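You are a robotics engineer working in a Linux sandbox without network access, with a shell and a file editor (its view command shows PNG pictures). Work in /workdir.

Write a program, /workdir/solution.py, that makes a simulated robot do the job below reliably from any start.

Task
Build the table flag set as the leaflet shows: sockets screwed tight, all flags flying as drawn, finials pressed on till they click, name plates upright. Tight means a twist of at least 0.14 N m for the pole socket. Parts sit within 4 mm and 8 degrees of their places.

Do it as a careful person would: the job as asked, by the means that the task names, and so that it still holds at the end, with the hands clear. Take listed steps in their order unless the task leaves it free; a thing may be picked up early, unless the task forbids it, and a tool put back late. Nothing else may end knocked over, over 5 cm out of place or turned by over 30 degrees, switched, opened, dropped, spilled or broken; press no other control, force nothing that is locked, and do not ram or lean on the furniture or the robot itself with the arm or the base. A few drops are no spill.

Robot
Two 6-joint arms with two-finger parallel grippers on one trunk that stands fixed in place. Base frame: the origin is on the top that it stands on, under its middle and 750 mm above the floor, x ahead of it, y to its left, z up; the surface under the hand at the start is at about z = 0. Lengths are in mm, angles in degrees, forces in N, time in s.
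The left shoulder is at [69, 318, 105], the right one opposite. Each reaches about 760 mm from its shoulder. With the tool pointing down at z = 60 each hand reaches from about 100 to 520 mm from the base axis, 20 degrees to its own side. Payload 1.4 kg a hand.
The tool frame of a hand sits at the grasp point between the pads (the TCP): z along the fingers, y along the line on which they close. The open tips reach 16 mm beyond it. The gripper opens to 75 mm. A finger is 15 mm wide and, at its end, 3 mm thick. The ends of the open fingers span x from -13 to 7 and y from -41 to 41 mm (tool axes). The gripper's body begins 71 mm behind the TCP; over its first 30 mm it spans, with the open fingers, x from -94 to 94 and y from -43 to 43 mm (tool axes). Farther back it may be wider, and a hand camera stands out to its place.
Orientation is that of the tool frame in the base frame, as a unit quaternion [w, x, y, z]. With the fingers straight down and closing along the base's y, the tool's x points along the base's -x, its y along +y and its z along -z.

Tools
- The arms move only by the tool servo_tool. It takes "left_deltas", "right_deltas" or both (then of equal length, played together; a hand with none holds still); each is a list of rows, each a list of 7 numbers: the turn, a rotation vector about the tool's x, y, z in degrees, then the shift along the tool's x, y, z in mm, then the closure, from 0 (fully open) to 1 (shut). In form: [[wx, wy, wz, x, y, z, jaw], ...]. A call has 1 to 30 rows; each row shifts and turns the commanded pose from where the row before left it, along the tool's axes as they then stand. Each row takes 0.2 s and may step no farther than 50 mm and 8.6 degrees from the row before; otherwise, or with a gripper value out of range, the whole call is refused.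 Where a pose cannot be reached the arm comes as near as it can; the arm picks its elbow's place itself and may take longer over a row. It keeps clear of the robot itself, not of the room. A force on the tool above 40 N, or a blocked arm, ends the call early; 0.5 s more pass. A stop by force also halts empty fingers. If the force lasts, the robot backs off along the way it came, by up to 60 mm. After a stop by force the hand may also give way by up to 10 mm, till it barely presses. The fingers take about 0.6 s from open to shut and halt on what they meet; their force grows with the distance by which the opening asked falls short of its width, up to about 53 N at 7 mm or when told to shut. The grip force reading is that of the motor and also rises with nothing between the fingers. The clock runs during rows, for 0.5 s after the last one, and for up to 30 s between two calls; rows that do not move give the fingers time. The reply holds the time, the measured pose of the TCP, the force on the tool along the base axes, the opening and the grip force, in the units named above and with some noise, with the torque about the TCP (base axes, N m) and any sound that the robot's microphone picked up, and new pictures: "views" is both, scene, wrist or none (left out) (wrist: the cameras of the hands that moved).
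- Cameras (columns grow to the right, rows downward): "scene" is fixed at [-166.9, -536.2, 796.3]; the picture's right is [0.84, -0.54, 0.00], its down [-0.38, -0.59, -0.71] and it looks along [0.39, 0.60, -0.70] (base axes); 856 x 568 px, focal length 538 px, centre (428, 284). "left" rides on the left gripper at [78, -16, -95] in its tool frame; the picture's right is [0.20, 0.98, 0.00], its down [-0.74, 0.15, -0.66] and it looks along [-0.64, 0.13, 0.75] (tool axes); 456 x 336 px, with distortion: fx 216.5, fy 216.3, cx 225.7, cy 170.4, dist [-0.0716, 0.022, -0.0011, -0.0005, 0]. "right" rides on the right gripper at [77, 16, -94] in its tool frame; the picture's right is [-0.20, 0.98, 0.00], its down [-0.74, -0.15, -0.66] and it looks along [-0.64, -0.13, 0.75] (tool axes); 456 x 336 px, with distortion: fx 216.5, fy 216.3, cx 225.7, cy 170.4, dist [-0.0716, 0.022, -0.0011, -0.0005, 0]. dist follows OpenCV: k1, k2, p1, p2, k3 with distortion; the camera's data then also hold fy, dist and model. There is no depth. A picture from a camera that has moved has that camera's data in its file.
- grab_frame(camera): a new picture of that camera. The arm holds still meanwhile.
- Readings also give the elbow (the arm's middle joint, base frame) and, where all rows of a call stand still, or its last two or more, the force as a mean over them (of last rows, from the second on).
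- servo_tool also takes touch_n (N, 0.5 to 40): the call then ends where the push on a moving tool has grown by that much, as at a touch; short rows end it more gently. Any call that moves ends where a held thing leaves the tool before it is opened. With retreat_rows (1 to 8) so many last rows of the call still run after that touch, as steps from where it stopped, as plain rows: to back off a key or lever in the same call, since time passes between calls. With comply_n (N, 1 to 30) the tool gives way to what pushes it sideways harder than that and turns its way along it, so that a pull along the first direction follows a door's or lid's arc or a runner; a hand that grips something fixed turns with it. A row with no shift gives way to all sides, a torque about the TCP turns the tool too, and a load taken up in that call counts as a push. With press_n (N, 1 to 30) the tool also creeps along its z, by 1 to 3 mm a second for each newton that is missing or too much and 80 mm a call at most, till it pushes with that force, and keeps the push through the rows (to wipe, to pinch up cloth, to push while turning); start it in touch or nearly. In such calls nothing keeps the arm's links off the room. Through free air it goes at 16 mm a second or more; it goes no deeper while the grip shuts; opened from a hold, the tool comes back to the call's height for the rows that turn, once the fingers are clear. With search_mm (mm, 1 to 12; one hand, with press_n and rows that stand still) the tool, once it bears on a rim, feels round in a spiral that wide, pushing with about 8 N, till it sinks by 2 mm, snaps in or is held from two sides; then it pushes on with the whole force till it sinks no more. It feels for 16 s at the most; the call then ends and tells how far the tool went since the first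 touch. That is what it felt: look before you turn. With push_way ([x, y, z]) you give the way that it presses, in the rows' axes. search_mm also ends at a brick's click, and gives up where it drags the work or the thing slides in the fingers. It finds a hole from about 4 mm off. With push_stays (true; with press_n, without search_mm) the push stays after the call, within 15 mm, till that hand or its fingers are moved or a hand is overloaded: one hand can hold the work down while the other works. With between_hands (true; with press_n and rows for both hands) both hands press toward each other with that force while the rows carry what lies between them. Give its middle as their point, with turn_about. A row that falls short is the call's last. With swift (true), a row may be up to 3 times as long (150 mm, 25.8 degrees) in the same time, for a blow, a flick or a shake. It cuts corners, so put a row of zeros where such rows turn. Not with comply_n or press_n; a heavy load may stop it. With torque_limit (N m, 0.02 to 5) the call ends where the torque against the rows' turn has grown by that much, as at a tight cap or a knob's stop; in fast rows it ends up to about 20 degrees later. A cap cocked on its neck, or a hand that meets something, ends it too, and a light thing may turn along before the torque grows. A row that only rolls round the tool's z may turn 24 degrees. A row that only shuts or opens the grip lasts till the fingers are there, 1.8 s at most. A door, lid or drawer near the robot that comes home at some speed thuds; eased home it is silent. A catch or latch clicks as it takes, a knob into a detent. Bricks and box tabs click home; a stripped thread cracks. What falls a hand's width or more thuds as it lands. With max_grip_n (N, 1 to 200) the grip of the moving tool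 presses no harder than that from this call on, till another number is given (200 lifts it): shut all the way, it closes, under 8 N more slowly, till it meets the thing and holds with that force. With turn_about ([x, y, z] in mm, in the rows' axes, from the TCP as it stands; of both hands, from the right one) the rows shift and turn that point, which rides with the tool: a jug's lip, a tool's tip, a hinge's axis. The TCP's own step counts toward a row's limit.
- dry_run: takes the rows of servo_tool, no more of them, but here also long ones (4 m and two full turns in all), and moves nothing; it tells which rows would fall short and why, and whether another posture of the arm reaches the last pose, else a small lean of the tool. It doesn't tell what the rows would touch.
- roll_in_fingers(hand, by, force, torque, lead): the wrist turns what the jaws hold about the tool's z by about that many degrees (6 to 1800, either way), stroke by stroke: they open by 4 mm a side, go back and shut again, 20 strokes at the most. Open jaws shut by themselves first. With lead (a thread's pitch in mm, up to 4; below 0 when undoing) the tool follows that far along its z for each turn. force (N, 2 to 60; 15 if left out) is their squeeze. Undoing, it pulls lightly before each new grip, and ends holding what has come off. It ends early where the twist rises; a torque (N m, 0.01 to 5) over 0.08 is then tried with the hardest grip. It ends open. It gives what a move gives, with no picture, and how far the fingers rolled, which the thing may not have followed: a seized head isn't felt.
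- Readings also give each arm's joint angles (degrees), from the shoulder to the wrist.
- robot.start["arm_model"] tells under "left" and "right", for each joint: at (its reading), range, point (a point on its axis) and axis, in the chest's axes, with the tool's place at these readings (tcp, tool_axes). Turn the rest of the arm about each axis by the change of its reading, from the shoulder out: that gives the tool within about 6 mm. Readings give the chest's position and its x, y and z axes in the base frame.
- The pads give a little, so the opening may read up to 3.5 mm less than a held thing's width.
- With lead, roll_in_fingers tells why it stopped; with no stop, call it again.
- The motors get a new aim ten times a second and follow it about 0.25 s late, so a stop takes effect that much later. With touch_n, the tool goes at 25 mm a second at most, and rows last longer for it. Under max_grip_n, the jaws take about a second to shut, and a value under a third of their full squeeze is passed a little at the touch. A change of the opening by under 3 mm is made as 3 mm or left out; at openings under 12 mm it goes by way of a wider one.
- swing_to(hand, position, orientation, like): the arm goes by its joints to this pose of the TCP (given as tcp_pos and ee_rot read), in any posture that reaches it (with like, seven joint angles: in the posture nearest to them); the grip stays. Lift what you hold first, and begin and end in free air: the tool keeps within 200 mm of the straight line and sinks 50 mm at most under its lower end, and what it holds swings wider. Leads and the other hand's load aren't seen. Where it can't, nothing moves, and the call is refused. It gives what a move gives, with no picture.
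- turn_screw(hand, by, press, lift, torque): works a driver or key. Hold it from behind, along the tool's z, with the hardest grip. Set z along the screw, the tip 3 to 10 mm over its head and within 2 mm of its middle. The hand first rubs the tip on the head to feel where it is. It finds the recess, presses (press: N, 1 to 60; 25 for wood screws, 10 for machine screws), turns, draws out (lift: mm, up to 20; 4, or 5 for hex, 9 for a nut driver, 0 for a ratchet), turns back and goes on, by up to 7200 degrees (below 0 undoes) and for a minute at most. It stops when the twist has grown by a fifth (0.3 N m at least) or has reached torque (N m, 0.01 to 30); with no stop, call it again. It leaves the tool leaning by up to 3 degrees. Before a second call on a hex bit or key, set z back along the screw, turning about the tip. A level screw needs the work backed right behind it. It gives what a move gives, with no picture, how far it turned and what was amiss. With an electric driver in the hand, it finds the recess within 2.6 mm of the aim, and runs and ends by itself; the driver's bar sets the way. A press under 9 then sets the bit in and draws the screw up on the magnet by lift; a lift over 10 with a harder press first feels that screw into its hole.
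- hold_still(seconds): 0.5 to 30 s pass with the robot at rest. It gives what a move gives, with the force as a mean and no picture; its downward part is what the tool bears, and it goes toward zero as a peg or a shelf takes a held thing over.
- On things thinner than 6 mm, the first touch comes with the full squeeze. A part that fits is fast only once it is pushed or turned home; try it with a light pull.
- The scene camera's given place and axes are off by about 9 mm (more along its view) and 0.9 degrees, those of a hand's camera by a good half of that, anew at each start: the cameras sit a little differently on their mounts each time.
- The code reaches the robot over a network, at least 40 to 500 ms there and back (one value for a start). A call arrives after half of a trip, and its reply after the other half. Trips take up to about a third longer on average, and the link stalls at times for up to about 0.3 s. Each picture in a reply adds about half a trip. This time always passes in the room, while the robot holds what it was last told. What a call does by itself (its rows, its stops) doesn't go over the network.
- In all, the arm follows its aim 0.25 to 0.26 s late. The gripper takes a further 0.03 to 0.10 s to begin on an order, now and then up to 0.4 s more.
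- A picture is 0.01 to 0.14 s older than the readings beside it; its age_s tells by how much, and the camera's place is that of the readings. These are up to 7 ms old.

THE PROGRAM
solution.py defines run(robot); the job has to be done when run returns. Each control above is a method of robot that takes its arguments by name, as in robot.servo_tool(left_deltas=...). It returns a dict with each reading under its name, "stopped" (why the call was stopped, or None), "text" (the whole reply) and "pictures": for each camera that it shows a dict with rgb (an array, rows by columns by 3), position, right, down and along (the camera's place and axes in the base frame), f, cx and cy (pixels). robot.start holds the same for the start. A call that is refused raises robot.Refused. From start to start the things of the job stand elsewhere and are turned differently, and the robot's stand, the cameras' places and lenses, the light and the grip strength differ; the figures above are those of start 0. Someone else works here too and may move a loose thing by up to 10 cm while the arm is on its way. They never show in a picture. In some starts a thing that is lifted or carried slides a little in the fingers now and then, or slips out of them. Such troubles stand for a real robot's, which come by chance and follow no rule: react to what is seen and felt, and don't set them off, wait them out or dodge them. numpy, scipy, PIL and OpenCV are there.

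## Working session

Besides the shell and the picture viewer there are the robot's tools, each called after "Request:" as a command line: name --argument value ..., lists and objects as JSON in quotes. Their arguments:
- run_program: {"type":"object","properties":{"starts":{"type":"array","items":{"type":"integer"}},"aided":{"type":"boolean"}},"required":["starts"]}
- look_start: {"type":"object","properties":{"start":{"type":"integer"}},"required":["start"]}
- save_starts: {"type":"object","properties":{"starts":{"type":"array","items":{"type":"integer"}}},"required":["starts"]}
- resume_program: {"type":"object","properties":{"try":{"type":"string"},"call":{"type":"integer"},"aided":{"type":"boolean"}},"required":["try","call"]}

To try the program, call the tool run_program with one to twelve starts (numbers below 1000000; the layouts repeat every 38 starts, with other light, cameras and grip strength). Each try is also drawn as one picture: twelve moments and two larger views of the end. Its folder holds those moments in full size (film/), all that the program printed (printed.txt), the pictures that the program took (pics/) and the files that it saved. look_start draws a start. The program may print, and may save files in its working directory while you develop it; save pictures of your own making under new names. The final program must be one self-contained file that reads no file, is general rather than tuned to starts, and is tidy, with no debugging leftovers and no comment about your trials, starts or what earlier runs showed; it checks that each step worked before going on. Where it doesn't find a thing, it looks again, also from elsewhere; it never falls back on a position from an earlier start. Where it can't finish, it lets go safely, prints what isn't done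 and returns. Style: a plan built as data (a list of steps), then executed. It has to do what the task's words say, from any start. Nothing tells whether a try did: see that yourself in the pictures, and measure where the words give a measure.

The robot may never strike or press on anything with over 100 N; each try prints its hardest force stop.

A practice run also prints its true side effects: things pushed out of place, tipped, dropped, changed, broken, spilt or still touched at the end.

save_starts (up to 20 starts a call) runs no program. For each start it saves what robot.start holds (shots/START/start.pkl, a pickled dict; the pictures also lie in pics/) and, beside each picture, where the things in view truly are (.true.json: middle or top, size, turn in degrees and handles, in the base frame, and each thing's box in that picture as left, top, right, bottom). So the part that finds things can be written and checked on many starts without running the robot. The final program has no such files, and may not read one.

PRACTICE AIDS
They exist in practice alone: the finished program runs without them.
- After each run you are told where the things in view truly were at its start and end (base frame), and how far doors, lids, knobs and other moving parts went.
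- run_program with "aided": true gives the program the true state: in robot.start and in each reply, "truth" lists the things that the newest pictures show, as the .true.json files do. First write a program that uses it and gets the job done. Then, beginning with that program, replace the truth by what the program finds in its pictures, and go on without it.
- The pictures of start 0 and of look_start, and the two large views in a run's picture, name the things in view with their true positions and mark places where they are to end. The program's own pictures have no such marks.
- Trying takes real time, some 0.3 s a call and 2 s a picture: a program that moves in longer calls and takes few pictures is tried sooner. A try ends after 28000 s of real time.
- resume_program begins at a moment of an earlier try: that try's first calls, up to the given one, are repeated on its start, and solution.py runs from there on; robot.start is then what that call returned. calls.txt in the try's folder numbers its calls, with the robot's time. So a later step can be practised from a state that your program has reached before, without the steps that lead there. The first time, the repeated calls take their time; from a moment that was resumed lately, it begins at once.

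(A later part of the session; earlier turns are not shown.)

```bash
cd /workdir && cat > t103.py <<'E'
# can a plate that stands proud in its slot be taken again?
import sys,S
from feas import *
for s in map(int,sys.argv[1:]):
    cell=first(s)
    if not cell: continue
    for step in make_plan():
        if step.kind and step.kind not in PLATES:
            th=cell.loose(step.kind)[0]; th.pose=final(cell,step.kind,step.place); cell.mounted[step.kind,step.place]=th
    out=[]
    for k in (0,1):
        th=cell.all(PLATES[k])[0]
        for back in (0,-4,-8):
            th.pose=final(cell,PLATES[k],k)@turn(X,back)@shift(45)@turn(Y,5.3)@shift(-45)
            c=[o[3].min() for o in holds(cell,plate_errand(cell,th,k),th) if o[1] is PLATE_GRIPS]
            out.append(f'{min(c):4.1f}' if c else '   -')
        th.pose=final(cell,PLATES[k],k); cell.mounted[PLATES[k],k]=th; out.append('|')
    print(s,' '.join(out),flush=True,end='  ')
E
(python t103.py $(seq 40 58) > /tmp/a.txt 2>&1 &) ; python t103.py $(seq 59 77) > /tmp/b.txt 2>&1; sleep 3; cat /tmp/a.txt /tmp/b.txt | fold -w 190
```

```text
40    -    -    - |  3.3    -    - |  41    -    -    - |  4.6    -    - |  42    -    -    - |  4.8    -    - |  43    -    -    - |  7.0    -    - |  44    - 10.8  6.9 |  7.2    -    - |  
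45    -    -    - |  2.7  2.9  4.4 |  46    -    -    - |  6.9    -    - |  47    -    -    - |  6.9    -    - |  48    -    -    - |  7.1    -    - |  49    -    -    - |  6.8    -    - |  
50  3.4  3.9  5.6 |  7.8    -    - |  51  4.1    -    - |  7.6    -    - |  52    - 12.5    - |  7.6    -    - |  53  4.1    -    - |  5.1    -    - |  54  4.1    -    - |  7.2    -    - |  
55    -    -    - |  7.6    -    - |  56    -    -    - |  7.2    -    - |  57    -    -    - |  7.5    -    - |  58    -    -    - |  8.1    -    - |  59    -    -    - |  7.4    -    - |  
60  5.5    -    - |  7.0    -    - |  61  2.2  2.6  4.3 |  8.6    -    - |  62    -    -    - |  7.8    -    - |  63    -    -    - |  7.3    -    - |  64    -    -    - |  7.3    -    - |  
65    -    -    - |  7.2    -    - |  66  4.8    -    - |  3.9    -    - |  67    -    -    - |  7.5    -    - |  68    -    -    - |  6.9    -    - |  69  4.5    -    - |  3.7    -    - |  
70    -    -    - |  6.9    -    - |  71  4.5 10.7    - |  7.4    -    - |  72  3.3  3.9  6.2 |  9.1    -    - |  73  5.4    -    - |  7.1    -    - |  75  4.7    -    - |  3.9    -    - |  
76    -    -    - |  7.5    -    - |  77    -    -    - |  7.3    -    - |  
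```

```bash
cd /workdir && grep -n "check_seat\|square_to" src/*.py | cut -c1-190; cat ed.py; cat src/q_finials.py | sed -n 3,60p
```

```text
src/i_cell.py:158:    def look_at(self, point, distance, skip=(), apart_from=(), square_to=None, elevation=55, rate=None):
src/i_cell.py:178:            if square_to is not None:
src/i_cell.py:179:                costs += 6 * (rays @ unit(point - square_to.camera[:3, 3])) ** 2
src/l_handling.py:177:            view = cell.look_at(foot, 165, skip=[part], square_to=(earlier + views)[-1], elevation=25)
src/m_fitting.py:28:def check_seat(cell, kind, k, view=None):
src/m_fitting.py:40:        views = [view, by_base(cell, cell.look_at(part.pose[:3, 3] + 35 * UP, 180, skip=[part], square_to=view, elevation=40), part.pose[:3, 3])]
src/n_sockets.py:102:        check_seat(cell, SOCKET, k)
src/o_poles.py:194:        return check_seat(cell, POLE, k)
src/o_poles.py:205:    check_seat(cell, POLE, k, arm.look())
src/p_flags.py:186:        check_seat(cell, flag.kind, k)
src/r_plates.py:43:        return check_seat(cell, PLATES[k], k)
src/r_plates.py:70:    check_seat(cell, plate.kind, k, arm.look())
src/s_plan.py:66:        attempt(cell.robot, f"find the {thing.kind.name}", *((check_seat, cell, *seats[0]) if seats else (find_again, cell, thing)))
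def sub(f,a,b):
    p='/workdir/src/'+f+'.py'; s=open(p).read(); assert s.count(a)==1,(f,s.count(a),a); open(p,'w').write(s.replace(a,b))
def between(f,a,b,new):
    """replace from the start of a up to (not including) b"""
    p='/workdir/src/'+f+'.py'; s=open(p).read(); assert s.count(a)==1,(f,s.count(a),a); i=s.index(a); j=s.index(b,i+1) if b else len(s); open(p,'w').write(s[:i]+new+s[j:])
# ---------------------------------------------------------------- finials

FINIAL_GRIPS = Grips(FINIAL, 15.2, 27, 25, lambda x, height, tilt, depth: ((height - 10) / 4) ** 2 + (tilt / 60) ** 2 + ((depth - 7) / 7) ** 2,
                     [0], (7, 9.5, 12), ROUND, np.arange(-135, 136, 7.5), (3, 6, 9.5, 11, 12.5))
FINIAL_END_GRIPS = Grips(FINIAL, 27.5, 40, 10, lambda x, height, tilt, depth: 2 + ((depth - 6) / 7) ** 2,
                         [0], [0], (0, 180), np.arange(-180, 180, 7.5), (6, 9.5, 12), shift(z=13.75) @ turn(X, 90))
FINIAL_RESTS = ((FINIAL.rests[0], (0, 8, -8, 15, -15)), (FINIAL.rests[1], LYING_LEANS))
FINIAL_SEATED = POLE_TOP - 9
PRESSES = (9, 15, 20, 24, 27, 30, 33)


def lowest_tip(grasps, width):
    """How low the fingers reach beside the part that they hold, in its frame."""
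    tips = moved_balls(grasps, gripper_balls(1, width)[:2 * len(FINGER_BALLS)])
    return np.where(length(tips[..., :2]) < width / 2 + 4, tips[..., 2] - tips[..., 3], 99).min(-1)


def leaning_top(cell, k):
    """Where a pole's top is to be expected: the weight of the cloth tips it a little in its socket."""
    return seat(cell, STUDS[k], POLE_TOP) @ shift(x=3.5)


def finial_errand(cell, finial, k):
    goals = all_round(leaning_top(cell, k) @ shift(z=FINIAL_SEATED - POLE_TOP))

    def move(arm, grips, grasps, costs):
        fit = (lean(grasps) > 97) & (lowest_tip(grasps, grips.width) > (-4.8 if arm.held is finial else -2))
        return cheapest_move(cell, arm, finial, grips, grasps[fit], costs[fit], goals, 0, LIFT, force=27)

    return Errand(finial, (FINIAL_GRIPS,), LOW_LIFT, move, FINIAL_RESTS)


def press_finial(cell, k):
    """Puts a finial on a pole and presses ever harder till it is heard to click."""
    if (FINIAL, k) in cell.mounted:
        return
    move = fetch(cell, FINIAL, finial_errand, k)
    arm, finial = move.arm, move.arm.held
    arm.heard = ""
    Insertion(cell, move, Thing(CLAD_TOP, leaning_top(cell, k)), POLE_TOP - FINIAL_SEATED, (1.2, 1.2), 8).run()
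    arm.set_opening(0, max_grip_n=200)
    entered = arm.tool[:3, 3]
    for force in PRESSES:
        if "snap" in arm.heard or length(arm.tool[:3, 3] - entered) > 16:
            break
        push(arm, force)
        print("    press", force, arm.tool[:3, 3] - entered, arm.force, arm.width, arm.heard)
    push(arm, 0)
    if "snap" not in arm.heard:
        arm.glide(shift(z=20) @ arm.tool, 4)
        raise Trouble("the finial doesn't click")
    arm.settle(arm.solve(pose(arm.tool[:3, :3], entered - 2.5 * UP)))
    let_go(arm)
    finial.pose, cell.mounted[FINIAL, k] = leaning_top(cell, k) @ shift(z=FINIAL_SEATED - POLE_TOP), finial
    withdraw(arm)
```

```bash
cd /workdir && cat > e24.py <<'E'
from ed import *
sub('i_cell',"from another side than some views, or square to one.","from another side than some views, or square to a direction.")
sub('i_cell',"costs += 6 * (rays @ unit(point - square_to.camera[:3, 3])) ** 2","costs += 6 * (rays @ unit(square_to)) ** 2")
sub('l_handling',"square_to=(earlier + views)[-1], elevation=25","square_to=foot - (earlier + views)[-1].camera[:3, 3], elevation=25")
sub('m_fitting',"""        sight_base(cell, [view], part.pose[:3, 3])
        views = [view, by_base(cell, cell.look_at(part.pose[:3, 3] + 35 * UP, 180, skip=[part], square_to=view, elevation=40), part.pose[:3, 3])]
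""","""        sight_base(cell, [view], part.pose[:3, 3])
        point = part.pose[:3, 3] + 35 * UP
        views = [view, by_base(cell, cell.look_at(point, 180, skip=[part], square_to=point - view.camera[:3, 3], elevation=40), part.pose[:3, 3])]
""")
between('r_plates',"DIP = 7.0","def plate_errand",'''PLATE_END = 45.0
DIP, PROUD, LOOSE = 7.0, 5.3, 8.0  # degrees: a plate's first corner goes ahead; its other corner rests on the slot's end; it leans on the slot's side
LEVELLING = ((1.5, 4, DIP), (2.5, 4, 4), (3, 4, 1), (4, 3, -1, 2), (4, 2, -1, -2), (7, 0, 0))  # force, mm on toward the slot's end, dip and yaw


''')
sub('r_plates',"grid((0, 3, 5.5, 8, 11), (0, 180))","grid((0, 2, 4), (0, 180))")
between('r_plates',"def stand_plate",None,'''def dipped(level, end, along, dip, yaw=0):
    """A plate's level pose, shifted toward one of its ends (1 or -1) and turned round its corner there."""
    return level @ shift(end * (PLATE_END + along)) @ turn(Z, yaw) @ turn(Y, end * dip) @ shift(-end * PLATE_END)


def level_plate(arm, level, end, slide):
    """Slides the dipped corner of the held plate against the slot's end and lets the other one down; tells whether the hand got down."""
    def corner():
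        return carry(inverse(level) @ arm.held.pose, [(end * PLATE_END, 0, 0)])[0]

    level = level @ shift(y=corner()[Y])
    push(arm, 0, shift(z=2) @ dipped(level, end, slide, DIP) @ arm.grasp)
    reached = end * corner()[X] - PLATE_END
    print("    slid", slide, reached, corner())
    for force, along, *angles in LEVELLING:
        push(arm, force, dipped(level, end, reached + along, *angles) @ arm.grasp, max_grip_n=20)
        print("    pushed to", (force, along, *angles), corner() - (end * PLATE_END, 0, 0), offset(level, arm.held.pose)[3:], arm.width)
    proud = (arm.tool - level @ arm.grasp)[Z, 3]
    push(arm, 0)
    return proud < 3


def plate_stance(cell, plate, view):
    """Looks at a plate in its slot from the side, too. Gives the end that is lower (0 if none is) and its lean, or None if it doesn't show there."""
    point = plate.middle()
    views = [view, by_base(cell, cell.look_at(point, 180, skip=[plate], square_to=plate.pose[:3, X], elevation=30), point)]
    stances = list(itertools.product((0, 1, -1), (0, LOOSE, -LOOSE)))
    supports = np.nan_to_num([fit_thing(plate.kind, dipped(plate.pose @ turn(X, back), end, 0, PROUD), views, cell.others(plate),
                                        (1.2, 1.2, 0.8, 0.7, 0.7, 0.7), (3, 2, 2)).support + 0.04 * (end == 0) + 0.04 * (back == 0) for end, back in stances])
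    print("    stances", (100 * supports).round().astype(int), "way", unit(views[1].camera[:3, 3] - point) @ plate.pose[:3, :3])
    return stances[supports.argmax()] if supports.max() > 0.65 else None


def stand_plate(cell, k):
    """Stands a name plate in its slot, one corner first. If it then isn't level and upright, it is taken again and set right."""
    if (PLATES[k], k) in cell.mounted:
        return check_seat(cell, PLATES[k], k)
    move = fetch_plate(cell, k)
    arm, plate, level = move.arm, move.arm.held, inverse(cell.base.pose) @ move.goal
    end = np.sign((arm.grasp @ arm.build.camera)[X, 3])
    move.goal = dipped(move.goal, end, -8, DIP)
    Insertion(cell, move, cell.base, SLOT_TOP - PLATE_SEATED, (5, 1.3), 6).run()
    for slide in (6, 9, 12, 12):
        if not level_plate(arm, cell.base.pose @ level, end, slide):
            continue
        let_go(arm)
        released = arm.tool
        plate.pose, cell.mounted[plate.kind, k] = seat(cell, SLOTS[k], PLATE_SEATED) @ turn(Z, 180 * (level[X, X] < 0)), plate
        withdraw(arm)
        view = arm.look()
        sight_base(cell, [view], plate.middle())
        released, stance = inverse(cell.base.pose) @ released, plate_stance(cell, plate, view)
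        if stance is None:
            return check_seat(cell, plate.kind, k)
        lower_end, back = stance
        if not lower_end and (not back or slide > 9):
            return
        cell.go(arm, arm.postures(cell.base.pose @ released @ shift(z=-APPROACH)), 26)
        sight_base(cell, [arm.look()], plate.middle())
        plate.pose = dipped(cell.base.pose @ level, lower_end, 0, PROUD)
        take_hold(arm, plate, Move(0, arm, PLATE_GRIPS, inverse(plate.pose) @ cell.base.pose @ released, plate.pose))
        del cell.mounted[plate.kind, k]
        level, end = level @ turn(X, -0.4 * back), lower_end or end
    raise Trouble(f"the {plate.kind.name} doesn't go down into its slot")
''')
E
python e24.py && python -c "
import build; build.build((),'S.py')" && cat t97.py | head -30; ls runs/041_start78/ck_* | tail -5; grep -n "^##" runs/041_start78/out.txt | tail -5; cat dev.py | head -70
```

```text
from fake import *
import sys,traceback
mode=sys.argv[1]
def go(f,*a):
    try: return f(*a)
    except Trouble as e: print('TROUBLE',e)
if mode=='table':
    cell,R=start('041_start63',984)
    for k in (0,1):
        e=plate_errand(cell,cell.all(PLATES[k])[0],k); t=time.time()
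        m=next_move(cell,e,e.thing,1); print(k,m and (m.arm.name,m.cost,m.goal[:3,3],m.resting is not None),time.time()-t)
    m=go(fetch,cell,PLATES[0],plate_errand,0); print(m and (m.arm.name,m.cost))
if mode=='flat':
    for run,ck in (('041_start78',902),('041_start63',984),('041_start73',0),('041_start77',0)):
        import glob
        if not ck: ck=next(c[2] for c in (pickle.load(open(f,'rb')) for f in sorted(glob.glob(f'runs/{run}/ck_*'))) if 'plate' in c[4])
        for k in (0,1):
            cell=load(run,ck); p=cell.all(PLATES[k])[0]; rng=np.random.default_rng(k)
            for trial in range(3):
                spot=cell.bare[rng.integers(len(cell.bare))]
                p.pose=shift(*spot)@turn(Z,rng.uniform(0,360))@p.kind.rests[1]
                e=plate_errand(cell,p,k); t=time.time(); m=next_move(cell,e,p,1)
                s=f'{run} {k} {spot} '+(f'{m.arm.name} {m.cost:.1f} w{m.grips.width} {m.grasp[:3,3]}' if m else 'none')
                if m:
                    a=m.arm; a.held,a.grasp,a.grips=p,m.grasp,m.grips
                    try:
                        q,m2=best_meeting(cell,a,Errand(p,[PLATE_GRIPS],0,lambda *o: e.move(*o) or any_grip(*o[:3],o[3]+10)),(0,0,0)); s+=f' -> {m2.cost:.1f} {m2.grasp[:3,3]} {180-lean(m2.grasp):.0f}'
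                    except Trouble as x: s+=' '+str(x)
                    a.held=None
                print(s,f'{time.time()-t:.1f}s',flush=True)
runs/041_start78/ck_0814.pkl
runs/041_start78/ck_0863.pkl
runs/041_start78/ck_0902.pkl
runs/041_start78/ck_0945.pkl
runs/041_start78/ck_0984.pkl
452:## press on the Germany finial 0
474:## stand the China plate in its slot 0
503:## stand the Germany plate in its slot 0
532:## check that all flags still fly as drawn 0
536:## end
# development helpers, appended to the program in practice runs only
import pickle,time,sys,os,glob,json,io,traceback
np.set_printoptions(precision=2,suppress=True,linewidth=170)
class Logged:
    def __init__(s,robot): s.r=robot; s.start=robot.start; s.Refused=robot.Refused; s.log=[]; s.n=0; s.last=robot.start; s.truth=robot.start.get('truth')
    def __getattr__(s,name):
        if name.startswith('__'): raise AttributeError(name)
        def f(**k):
            r=getattr(s.r,name)(**k)
            if name!='dry_run': s.n+=1; s.last=r
            if r.get('truth'): s.truth=r['truth']
            s.log.append((name,k,{a:b for a,b in r.items() if a!='pictures'})); return r
        return f
_look=Arm.look
def _logged_look(self):
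    v=_look(self); v.call=self.robot.n; v.clock=self.reply['clock']; save_view(v,self); return v
Arm.look=_logged_look
def save_view(v,arm):
    d={k:getattr(v,k) for k in ('side','read','way','width','camera','tool','gains','call','clock')}; d['png']=cv2.imencode('.png',v.rgb)[1]
    d['things']=[(t.kind.name,t.pose.copy(),t is arm.held) for t in CELL[0].things[3:]] if CELL else []; d['truth']=arm.robot.truth
    os.makedirs('views',exist_ok=True); pickle.dump(d,open(f'views/{v.call:04d}.pkl','wb'))
CELL=[]
def _named():
    out={}
    for k,v in globals().items():
        if isinstance(v,type) and v.__module__==Arm.__module__ or isinstance(v,(Kind,Thing,Grips)): out[k]=v
        elif isinstance(v,(tuple,list)) and v and isinstance(v[0],(Kind,Thing,Grips)): out.update({f'{k}{i}':x for i,x in enumerate(v)})
    return out
def checkpoint(cell,index,label,state=None):
    ids={id(v):k for k,v in _named().items()}; ids[id(cell.robot)]='robot'
    class P(pickle.Pickler):
        def persistent_id(s,o): return ids.get(id(o))
    r=cell.robot.last
    for a in cell.arms: a.reply={k:v for k,v in a.reply.items() if k!='pictures'}
    with open(f'ck_{cell.robot.n:04d}.pkl','wb') as f:
        pickle.dump((r['clock'],list(r['left_joint angles'])+list(r['right_joint angles']),cell.robot.n,index,label),f); P(f).dump((cell,state))
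    print(f'== ck {cell.robot.n} clock {r["clock"]:.0f} cpu {time.process_time():.0f} next {index} {label}')
def restore(robot):
    r=robot.start; me=np.array(list(r['left_joint angles'])+list(r['right_joint angles'])); best=None
    for fn in sorted(glob.glob('/workdir/runs/*/ck_*.pkl')):
        try: c,q,n,i,l=pickle.load(open(fn,'rb'))
        except Exception: continue
        d=abs(c-r['clock'])*.2+np.abs(me-q).max()
        if best is None or d<=best[0]: best=(d,fn)
    named=_named(); named['robot']=robot
    class U(pickle.Unpickler):
        def persistent_load(s,k): return named[k]
    with open(best[1],'rb') as f:
        c,q,n,i,l=pickle.load(f); cell,state=U(f).load()
    robot.n=n; print('resumed',best,i,l)
    for a in cell.arms: a.riders=getattr(a,'riders',{}); a.take_readings(r)
    cell.busy=None
    for t in cell.things: t.pose=twist(untwist(t.pose))
    return cell,i,state
def begin(robot):
    robot=Logged(robot)
    cell,i,state=restore(robot) if robot.start['clock']>5 else (Cell(robot),0,None)
    CELL.append(cell); return cell,i,state
def finish(cell):
    pickle.dump(dict(calls=cell.robot.log),open('log.pkl','wb')); print('end clock',cell.robot.last['clock'],'cpu',round(time.process_time()),'calls',cell.robot.n)
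def truths(cell,*names):
    T=cell.robot.truth or []
    if not isinstance(T,list): T=sum([v if isinstance(v,list) else v['things'] for v in T.values()],[])
    out=[]
    for t in T:
        if any(n in t['name'] for n in names) and 'yaw' in t:
            s=(t['name'],t['centre'],t['yaw'],t['tilt'])
            if s not in out: out.append(s)
    return out
def state_line(arm,tag=''):
```

```bash
cd /workdir && python - <<'E'
from ed import *
sub('r_plates',"""        cell.go(arm, arm.postures(cell.base.pose @ released""","""        del cell.mounted[plate.kind, k]
        cell.go(arm, arm.postures(cell.base.pose @ released""")
sub('r_plates',"""        del cell.mounted[plate.kind, k]
        level, end""","""        level, end""")
E
cat > t104.py <<'E'
from fake import *
cell,R=start('041_start78',902)
_ps=S.plate_stance; n=[0]
def ps(*a):
    r=_ps(*a); n[0]+=1; print('stance',r); return [(1,0),(0,8),r,r,r,r][n[0]-1]
S.plate_stance=ps
stand_plate(cell,0); print(cell.mounted.keys().__len__(),R.clock)
E
python t104.py 2>&1 | grep -v "line up" | cut -c1-170 | tail -60
```

```text
    flag board seen 0.97 1.00 [-0.1  0.   0.4] [-0.1 -0.  -0. ]
    pick miss [-0.1 -0.   0.  -0.1  0.   0.1]
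    in hand: width 3.5 support 0.92 n 33 [-0.5 -0.1  0.1  0.2  0.   0.1] [0.4 0.3 1.  0.3 0.8 0.4]
    flag board seen 0.94 1.00 [-0.1 -0.6  0.3] [-0.1 -0.   0. ]
    move: right cost 3.1 w 3.8 grasp at [-1.9  0.1 32.9] tilt 0 goal [191.7  65.7  23.7] lean 4
    in hand: width 3.5 support 0.60 n 34 [-0.1  0.  -0.  -0.   0.4 -0. ] [0.4 0.3 1.  0.3 0.9 0.4]
    base seen 0.19 0.78 [-0.2 -0.4  0.5] [-0.1 -0.2  0. ]
    in hand: width 3.5 support 0.55 n 34 [ 0.1 -0.   0.1  0.1 -0.4  0. ] [0.4 0.3 1.  0.3 0.9 0.4]
    base seen 0.29 0.80 [ 0.4 -0.  -0.2] [ 0.  0. -0.]
    peck [0. 0.] above [0.1 0.1 3.1] reached [ 0.2  0.2 -5.5] [ 0.2  0.2 -5.5] [0 0 0]
    slid 6 5.363995164457357 [-50.4  -0.4   1.1]
    pushed to (1.5, 4, 7.0) [-9.8  2.1 -4.2] [-5.5 -3.8 -0.3] 3.5
    pushed to (2.5, 4, 4) [-9.9  3.6 -4.7] [-3.  -2.6 -0.3] 3.5
    pushed to (3, 4, 1) [-9.2  3.9 -5.9] [-0.4 -1.4 -0.1] 3.5
    pushed to (4, 3, -1, 2) [-7.6  5.2 -8.4] [ 1.5 -0.7 -1.8] 3.5
    pushed to (4, 2, -1, -2) [-6.5  4.6 -8.3] [ 1.3 -0.8  2.1] 3.5
    pushed to (7, 0, 0) [ -4.6   8.  -14.9] [ 1.4 -2.   0.2] 3.5
    base seen 0.29 0.66 [-0.8  0.2 -0.8] [-0. -0. -0.]
    base seen 0.17 0.67 [ 0.1  0.7 -0.3] [-0.  -0.1 -0.2]
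    stances [47 21 10 16  9 35 19 12 41] way [-0.1  0.8  0.5]
stance None
    base seen 0.33 0.71 [ 0.4 -0.2  0.1] [ 0.  0. -0.]
    pick miss [-0.2  0.   0.1 -0.  -0.1  0.1]
    slid 9 9.742614475912966 [54.7  0.1  3.9]
    pushed to (1.5, 4, 7.0) [14.1  1.7 -1.8] [6.3 3.  0.4] 3.5
    pushed to (2.5, 4, 4) [14.3  2.5 -8. ] [4.3 1.2 0.3] 3.5
    pushed to (3, 4, 1) [13.4  3.4 -9.2] [ 2.  -0.2  0.1] 3.5
    pushed to (4, 3, -1, 2) [ 11.3   4.9 -11.8] [ 0.8 -1.4 -2. ] 3.5
    pushed to (4, 2, -1, -2) [ 10.5   5.1 -11.7] [ 0.5 -1.5  1.8] 3.5
    pushed to (7, 0, 0) [  7.1   8.6 -16. ] [ 1.9 -1.6  0.1] 3.5
    base seen 0.25 0.69 [ 0.3 -0.1 -0.1] [-0. -0. -0.]
    base seen 0.09 0.75 [-0.7  0.3 -0.1] [-0.1  0.  -0.1]
    stances [25 21 29 15 10 21 13  8 28] way [-0.3  0.8  0.5]
stance None
    base seen 0.29 0.67 [-0.3  0.2  0. ] [-0.  0. -0.]
    pick miss [ 0.3 -0.2  0.  -0.  -0.1 -0. ]
    slid 12 11.773496752015632 [56.8 -1.2  3.8]
    pushed to (1.5, 4, 7.0) [15.1  0.7 -1.8] [6.2 2.9 0.9] 3.5
    pushed to (2.5, 4, 4) [15.3  1.9 -8.2] [4.3 1.2 0.7] 3.5
    pushed to (3, 4, 1) [14.4  2.8 -9.3] [ 1.9 -0.3  0.4] 3.5
    pushed to (4, 3, -1, 2) [ 12.4   4.4 -11.8] [ 0.9 -1.3 -1.9] 3.5
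    pushed to (4, 2, -1, -2) [ 11.5   4.5 -11.7] [ 0.4 -1.5  1.9] 3.5
    pushed to (7, 0, 0) [  8.6   7.9 -15.4] [ 1.8 -1.6  0.2] 3.5
    base seen 0.31 0.83 [ 0.6 -0.3  0. ] [-0.  0. -0.]
    base seen 0.38 0.96 [-0.9  0.5 -0.1] [ 0.  -0.1 -0.2]
    stances [16 12 18 14  9  9 14  8 14] way [-0.2  0.8  0.6]
stance None
    China plate scores 0.82 0.97 (known 0.48 0.39), 55.9 mm from where it was, lean 177
    China plate scores 0.63 0.82 (known 0.22 0.28), 50.1 mm from where it was, lean 119
    in seat? China plate -33.69314194878777 [ 12.7  24.5 -38.8]
    in seat? China plate -33.69314194878777 [ 12.7  24.5 -38.8]
Traceback (most recent call last):
  File "/workdir/t104.py", line 7, in <module>
    stand_plate(cell,0); print(cell.mounted.keys().__len__(),R.clock)
    ~~~~~~~~~~~^^^^^^^^
  File "/workdir/S.py", line 3320, in stand_plate
    return check_seat(cell, plate.kind, k)
  File "/workdir/S.py", line 2477, in check_seat
    raise Trouble(f"the {kind.name} is not in its seat")
S.Trouble: the China plate is not in its seat
```

```bash
cd /workdir && sed -n 1,250p src/p_flags.py
```

```text
# ---------------------------------------------------------------- flags

SLEEVE_GRIPS = Grips(FLAGS[0], 14.6, 28, 20, lambda x, height, tilt, depth: ((height - 30) / 20) ** 2 + ((abs(tilt) - 65) / 50) ** 2 + ((depth - 6) / 7) ** 2,
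                     [0], (22, 36, 48), ROUND, both_ways(range(30, 151, 10)), (4, 9), rolls=True)
PINCH_GRIPS = Grips(FLAGS[0], 14.6, 22, 20, lambda x, height, tilt, depth: 8 / np.maximum(overhang(tilt, depth), 0.1) + ((height - 30) / 20) ** 2 + ((abs(tilt) - 90) / 16) ** 2,
                    [0], (18, 30, 42), both_ways([*range(52, 73, 4), *range(108, 129, 4)]), both_ways(range(70, 111, 10)), np.arange(11.5, 16, 0.7), press=2.5, rolls=True)
CLOTH_GRIPS = Grips(FLAGS[0], 1.2, 18, 20, lambda x, height, tilt, depth: 1 + ((x - 30) / 35) ** 2 + ((abs(tilt) - 55) / 60) ** 2,
                    (25, 50, 78), (14, 30, 46), (0, 180), np.arange(-170, 171, 10), (8,))
FLAG_END_GRIPS = Grips(FLAGS[0], 60, 72, 15, lambda x, height, tilt, depth: 2 + ((depth - 8) / 7) ** 2,
                       [0], [0], (0, 180), np.arange(-180, 180, 7.5), (6, 9.5, 12), shift(z=30) @ turn(X, 90))
FLAG_GRIPS = (SLEEVE_GRIPS, PINCH_GRIPS, CLOTH_GRIPS, FLAG_END_GRIPS)
FLAG_RESTS = tuple((lying, (0, -10, 10)) for lying in FLAGS[0].rests[1:])
CLOTH_TOP = COLLAR_TOP + 58
PULL, TUGS, ROCKING = 70.0, (8, 16, 23, 29), 16.0  # the room, the forces and the degrees to and fro for drawing one flag from another


def free_swing(cell, flag, k):
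    """The angles from the base's x, to either side, at which a flag can hang on its pole and still be swung home."""
    angles = np.arange(0, 360, 10)
    balls = moved_balls(seat(cell, STUDS[k], COLLAR_TOP) @ turn(Z, angles), flag.kind.balls)
    free = gap_to_things(balls, cell.others(flag, cell.mounted[POLE, k])) > 2
    return np.r_[0, angles[1:][np.cumprod(free[1:]) > 0], -angles[1:][np.cumprod(free[:0:-1]) > 0]]


def flag_errand(cell, flag, k):
    yaws = np.unique(wrap(free_swing(cell, flag, k)))
    goals = seat(cell, STUDS[k], COLLAR_TOP) @ turn(Z, yaws)
    cloths = [obstacle("cloth", other.kind.solids[1:], other.pose) for other in cell.all(*FLAGS) if other in cell.mounted.values()]
    gaps = gap_to_things(moved_balls(goals, flag.kind.balls[flag.kind.balls[:, X] > 10]), cloths)
    goal_costs = (yaws != 0) * (1 + np.abs(yaws) / 70 + 8 * ramp(gaps, 16, 3))

    def move(arm, grips, grasps, costs):
        return None if grips is FLAG_END_GRIPS else cheapest_move(cell, arm, flag, grips, grasps, costs, goals, goal_costs, POLE_TOP - COLLAR_TOP + 17)

    return Errand(flag, FLAG_GRIPS, 40, move, FLAG_RESTS)


def covered(cell, flag):
    """Whether another loose flag lies on this one."""
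    others = [other for other in cell.loose(*FLAGS) if other is not flag]
    rising = moved_balls(shift(z=np.array([10, 20, 30])) @ flag.pose, flag.kind.balls)
    return not cell.holder(flag) and gap_to_things(rising, others).min() < -0.5


def wedging(poses, other):
    """How deep the cloth of a flag at these poses is in the sleeve of another, or the other's cloth in its sleeve."""
    cloth, relative = np.column_stack(grid(np.linspace(7, 91, 22), [0], np.linspace(2, 58, 15))), inverse(other.pose) @ poses
    return -np.min([FLAGS[0].solids[0].distance(carry(T, cloth)).min(-1) for T in (relative, inverse(relative))], 0)


def stuck_to(flag, flags, depth=2.5):
    return [other for other in flags if other is not flag and wedging(flag.pose, other) > depth]


def junction(flag, other):
    """Where two flags are stuck together, as a frame whose y is square to the cloth that sticks in a sleeve."""
    spots = np.column_stack(grid(np.linspace(7, 91, 43), [0], np.linspace(2, 58, 29)))
    gaps = [FLAGS[0].solids[0].distance(carry(inverse(two.pose) @ one.pose, spots)) for one, two in ((flag, other), (other, flag))]
    cloth, gaps = min(zip((flag, other), gaps), key=lambda pair: np.sort(pair[1])[:20].sum())
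    return cloth.pose @ shift(*spots[gaps < max(gaps.min(), 0) + 1].mean(0))


def way_out(flag, other, handy=np.zeros(3)):
    """The direction, in a flag's frame and along the cloth that is stuck, in which it soon comes free of another; best near a handy one."""
    ways = (junction(flag, other) @ turn(Y, np.arange(0, 360, 10)))[:, :3, X]
    stuck = wedging(pose(position=ways[:, None] * np.arange(100, -1, -4)[:, None]) @ flag.pose, other) > -3
    return ways[(stuck.argmax(1) + ways @ (3 * unit(flag.middle() - other.middle()) + 12 * handy)).argmax()] @ flag.pose[:3, :3]


def grip_against(way):
    """The move of an errand that wants a thing in a hand which can draw it that way, in the thing's frame, along its fingers."""
    return lambda arm, grips, grasps, costs: any_grip(arm, grips, grasps, costs + 5 * (1 + grasps[:, :3, Z] @ way))


def tug(giver, taker, way):
    """Has two hands draw their flags apart ever harder, one of them rocking its flag; tells whether they came apart."""
    hands, joint = (giver, taker), junction(taker.held, giver.held)
    starts = [hand.tool for hand in hands]

    def bear(hand, force, tool):
        posture = hand.postures(tool)
        aim = hand.build.read_joints(posture, 0) + hand.push_offset(posture, force, way)
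        hand.servo(np.linspace(hand.aim, aim, int(np.abs(aim - hand.aim).max() / 2.5) + 3)[1:])
        return offset(starts[0] @ inverse(giver.tool) @ taker.tool @ inverse(starts[1]) @ joint, joint)[:3] @ way

    parted = False
    for hand in hands:
        hand.set_opening(0, max_grip_n=200)
    try:
        for force, angle in itertools.product(TUGS, ROCKING * np.array([0, 1, -1, 1, -1, 1, -1, 0])):
            rocked = joint @ turn(Y, angle) @ inverse(joint) @ starts[1]
            if angle == 0:
                bear(giver, -force, starts[0])
            apart = bear(taker, force, rocked if taker.leeway(taker.solve(rocked)) > 0 else starts[1])
            print(f"    tug {force} {angle} apart {apart:.1f}", untwist(inverse(joint) @ starts[0] @ inverse(giver.tool) @ taker.tool @ inverse(starts[1]) @ joint), giver.force, taker.force, giver.width, taker.width)
            parted = apart > 38
            if parted:
                break
    finally:
        for hand, start, side in zip(hands, starts, (0, 1)):
            bear(hand, 0, shift(*PULL * way * side * parted) @ start)
    return parted


def pull_apart(cell, knot):
    """Lifts flags that are stuck together, passes them on till a hand has a firm grip on the midmost, and pulls the others off it."""
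    poses, links = {flag: flag.pose for flag in knot}, {flag: len(stuck_to(flag, knot)) for flag in knot}
    first = easiest(cell, [Errand(flag, FLAG_GRIPS[:3], 40, grip_against(way_out(flag, stuck_to(flag, knot)[0]))) for flag in knot])
    arm = fetch(cell, first.thing.kind, lambda *_: first, None).arm
    while len(poses) > 1:
        arm.riders = {flag: inverse(poses[arm.held]) @ at for flag, at in poses.items() if flag is not arm.held}
        arm.set_opening(0)
        midmost, taker = links[arm.held] >= len(poses) - 1, cell.other(arm)
        flag = (min if midmost else max)(arm.riders, key=links.get)
        way = way_out(flag, arm.held, arm.tool[:3, Z])
        pulls = midmost and arm.grips is not PINCH_GRIPS
        print("    tangle", arm.name, arm.held.kind.name, flag.kind.name, pulls, way, flag.pose[:3, :3] @ way @ arm.tool[:3, :3])
        meet(cell, arm, Errand(flag, (CLOTH_GRIPS, SLEEVE_GRIPS), 0, grip_against(way)), PULL * way * pulls)
        if not pulls:
            arm.riders, taker.riders = {}, {other: inverse(poses[flag]) @ at for other, at in poses.items() if other is not flag}
            hand_over(cell, arm)
            arm = taker
            continue
        riders, arm.riders = arm.riders, {other: at for other, at in arm.riders.items() if other is not flag}
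        try:
            if not tug(arm, taker, flag.pose[:3, :3] @ way):
                raise Trouble("the flags don't come apart")
        except Trouble:
            let_go(taker)
            arm.riders = riders
            withdraw(taker, 50)
            cell.park(taker)
            raise
        del poses[flag]
        cell.busy = None
        check_grip(taker)
        put_away(cell, taker)
    put_away(cell, arm)


def untangle_flags(cell):
    flags = cell.all(*FLAGS)
    for count in range(4):
        for arm in cell.arms:
            if arm.held is not None:
                put_away(cell, arm)
        for flag in flags:
            if count or cell.troubles or stuck_to(flag, flags, -3):
                locate(cell, flag)
        knot = [flag for flag in flags if stuck_to(flag, flags)]
        if not knot:
            return
        pull_apart(cell, knot)
    raise Trouble("the flags don't come apart")


def hang_flag(cell, k):
    flag = cell.all(FLAGS[k])[0]
    if covered(cell, flag) and not cell.troubles:
        raise Trouble(f"the {flag.kind.name} lies under another")
    move = fetch(cell, FLAGS[k], flag_errand, k)
    arm = move.arm
    print("    flag yaw", heading(inverse(cell.base.pose) @ move.goal), arm.grips.width, arm.grips.opening)
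    Insertion(cell, move, Thing(BARE_TOP, seat(cell, STUDS[k], POLE_TOP)), POLE_TOP - COLLAR_TOP, (1.3, 1.3), 10).run()
    lower(arm, seat(cell, STUDS[k], COLLAR_TOP), POLE_TOP - COLLAR_TOP, 20, max_grip_n=4)
    let_go(arm)
    flag.pose, cell.mounted[flag.kind, k] = seat(cell, STUDS[k], COLLAR_TOP) @ turn(Z, heading(inverse(cell.base.pose) @ flag.pose)), flag
    withdraw(arm)


def sight_flag(cell, k):
    """Finds how a flag hangs on its pole, and gives its angle from the base's x."""
    flag, pole = cell.mounted[FLAGS[k], k], cell.mounted[POLE, k]
    hung = seat(cell, STUDS[k], COLLAR_TOP) @ turn(Z, heading(inverse(cell.base.pose) @ flag.pose))
    views, others = [], cell.others(flag, pole)
    for count in (2, 1, 1):
        views = look_round(cell, carry(hung, [(35, 0, 40)])[0], 190, count, views, skip=[flag, pole], elevation=50)
        best = max((fit_thing(flag.kind, start, views, others, (1.5, 1.5, 1, 1.2, 1.2, 8), pivot=(0, 0, 0))
                    for start in [hung] + likely_turns(flag.kind, hung, views, np.arange(0, 360, 4))), key=lambda seen: seen.score + seen.support)
        print(f"    flag seen {best.score:.2f} {best.support:.2f}", untwist(inverse(seat(cell, STUDS[k], COLLAR_TOP)) @ best.pose))
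        if best.support > 0.6:
            break
    if not best.support > 0.4:
        check_seat(cell, flag.kind, k)
        raise Trouble(f"the {flag.kind.name} is not to be seen on its pole")
    flag.pose = best.pose
    return heading(inverse(cell.base.pose) @ flag.pose)


def best_push(cell, k, start, end):
    """An arm and a path of its tool that push the cloth from one angle round to another, or else half of the way."""
    flag, axis, way = cell.mounted[FLAGS[k], k], seat(cell, STUDS[k], CLOTH_TOP), np.sign(end - start)
    axis[:2, 3] = flag.at(0, 0, 52)[:2] if abs(start) < 30 else cell.mounted[POLE, k].at(0, 0, 135)[:2]

    def path(postures, radius, angles):
        return touching_poses(axis @ turn(Z, angles) @ shift(radius) @ turn(Z, 90 - 90 * way), postures, 13)

    choices = []
    for share, radius, arm in itertools.product((1, 0.5), (72, 55, 38), cell.free_arms()):
        if choices and share < 1:
            break
        ends = start - 12 * way, start + share * (end - start)
        space = cell.space(arm, arm.hand(0), [flag])
        space.things.append(obstacle("sleeve", flag.kind.solids[:1], flag.pose))
        cost, posture = best_poke(space, path(POKES, radius, np.linspace(*ends, int(abs(ends[1] - ends[0]) / 25) + 2)), 40)
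        if np.isfinite(cost):
            angles = ends[0] + (ends[1] - ends[0]) * np.r_[0, eased(int(abs(ends[1] - ends[0]) / 3) + 3)]
            choices.append((cost + (72 - radius) / 12, arm, path(posture[None], radius, angles)[0]))
    if not choices:
        raise Trouble(f"no finger gets to the {flag.kind.name}")
    return min(choices, key=lambda choice: choice[0])[1:]


def fly_flag(cell, k, within=3, goal=0):
    """Swings a flag round its pole with a fingertip till it flies along the base, or at an angle to it; tells how many pushes that took."""
    flag, way, overshoot = cell.mounted[FLAGS[k], k], 0, 0
    for count in range(8):
        angle, cell.zones = sight_flag(cell, k), []
        if abs(angle - goal) < max(within, 0.7 * count):
            return count
        overshoot = np.clip(overshoot + 0.8 * way * (angle - goal), -5, 5) if abs(angle - goal) < 8 else 0
        swing = free_swing(cell, flag, k)
        if abs(angle) > 90 and not swing.min() - 20 < angle < swing.max() + 20:
            angle -= np.sign(angle) * 360
        way = np.sign(goal - angle)
        arm, tools = best_push(cell, k, angle, goal - way * min(overshoot, abs(goal - angle) - 0.5))
        print("    push", arm.name, angle, 180 - lean(tools[0]), len(tools))
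        cell.go(arm, arm.postures(shift(z=POKE_RISE) @ tools[0]), 0)
        poke(arm, tools)
        flag.pose = seat(cell, STUDS[k], COLLAR_TOP) @ turn(Z, goal)
        cell.zones = [obstacle("swing of the cloth", [lathe([(0, 93), (60, 93)])], flag.pose)]
    raise Trouble(f"the {flag.kind.name} doesn't stay where it is pushed")


def fit_flag(cell, k):
    if (FLAGS[k], k) not in cell.mounted:
        hang_flag(cell, k)
    fly_flag(cell, k)


def check_flags(cell):
    """Looks at every flag again, and sets right those that have been brushed aside."""
    for _ in range(3):
        if not sum(fly_flag(cell, k, 4) for k in (2, 1, 0)):
            return
    raise Trouble("the flags don't all stay along the base")
```

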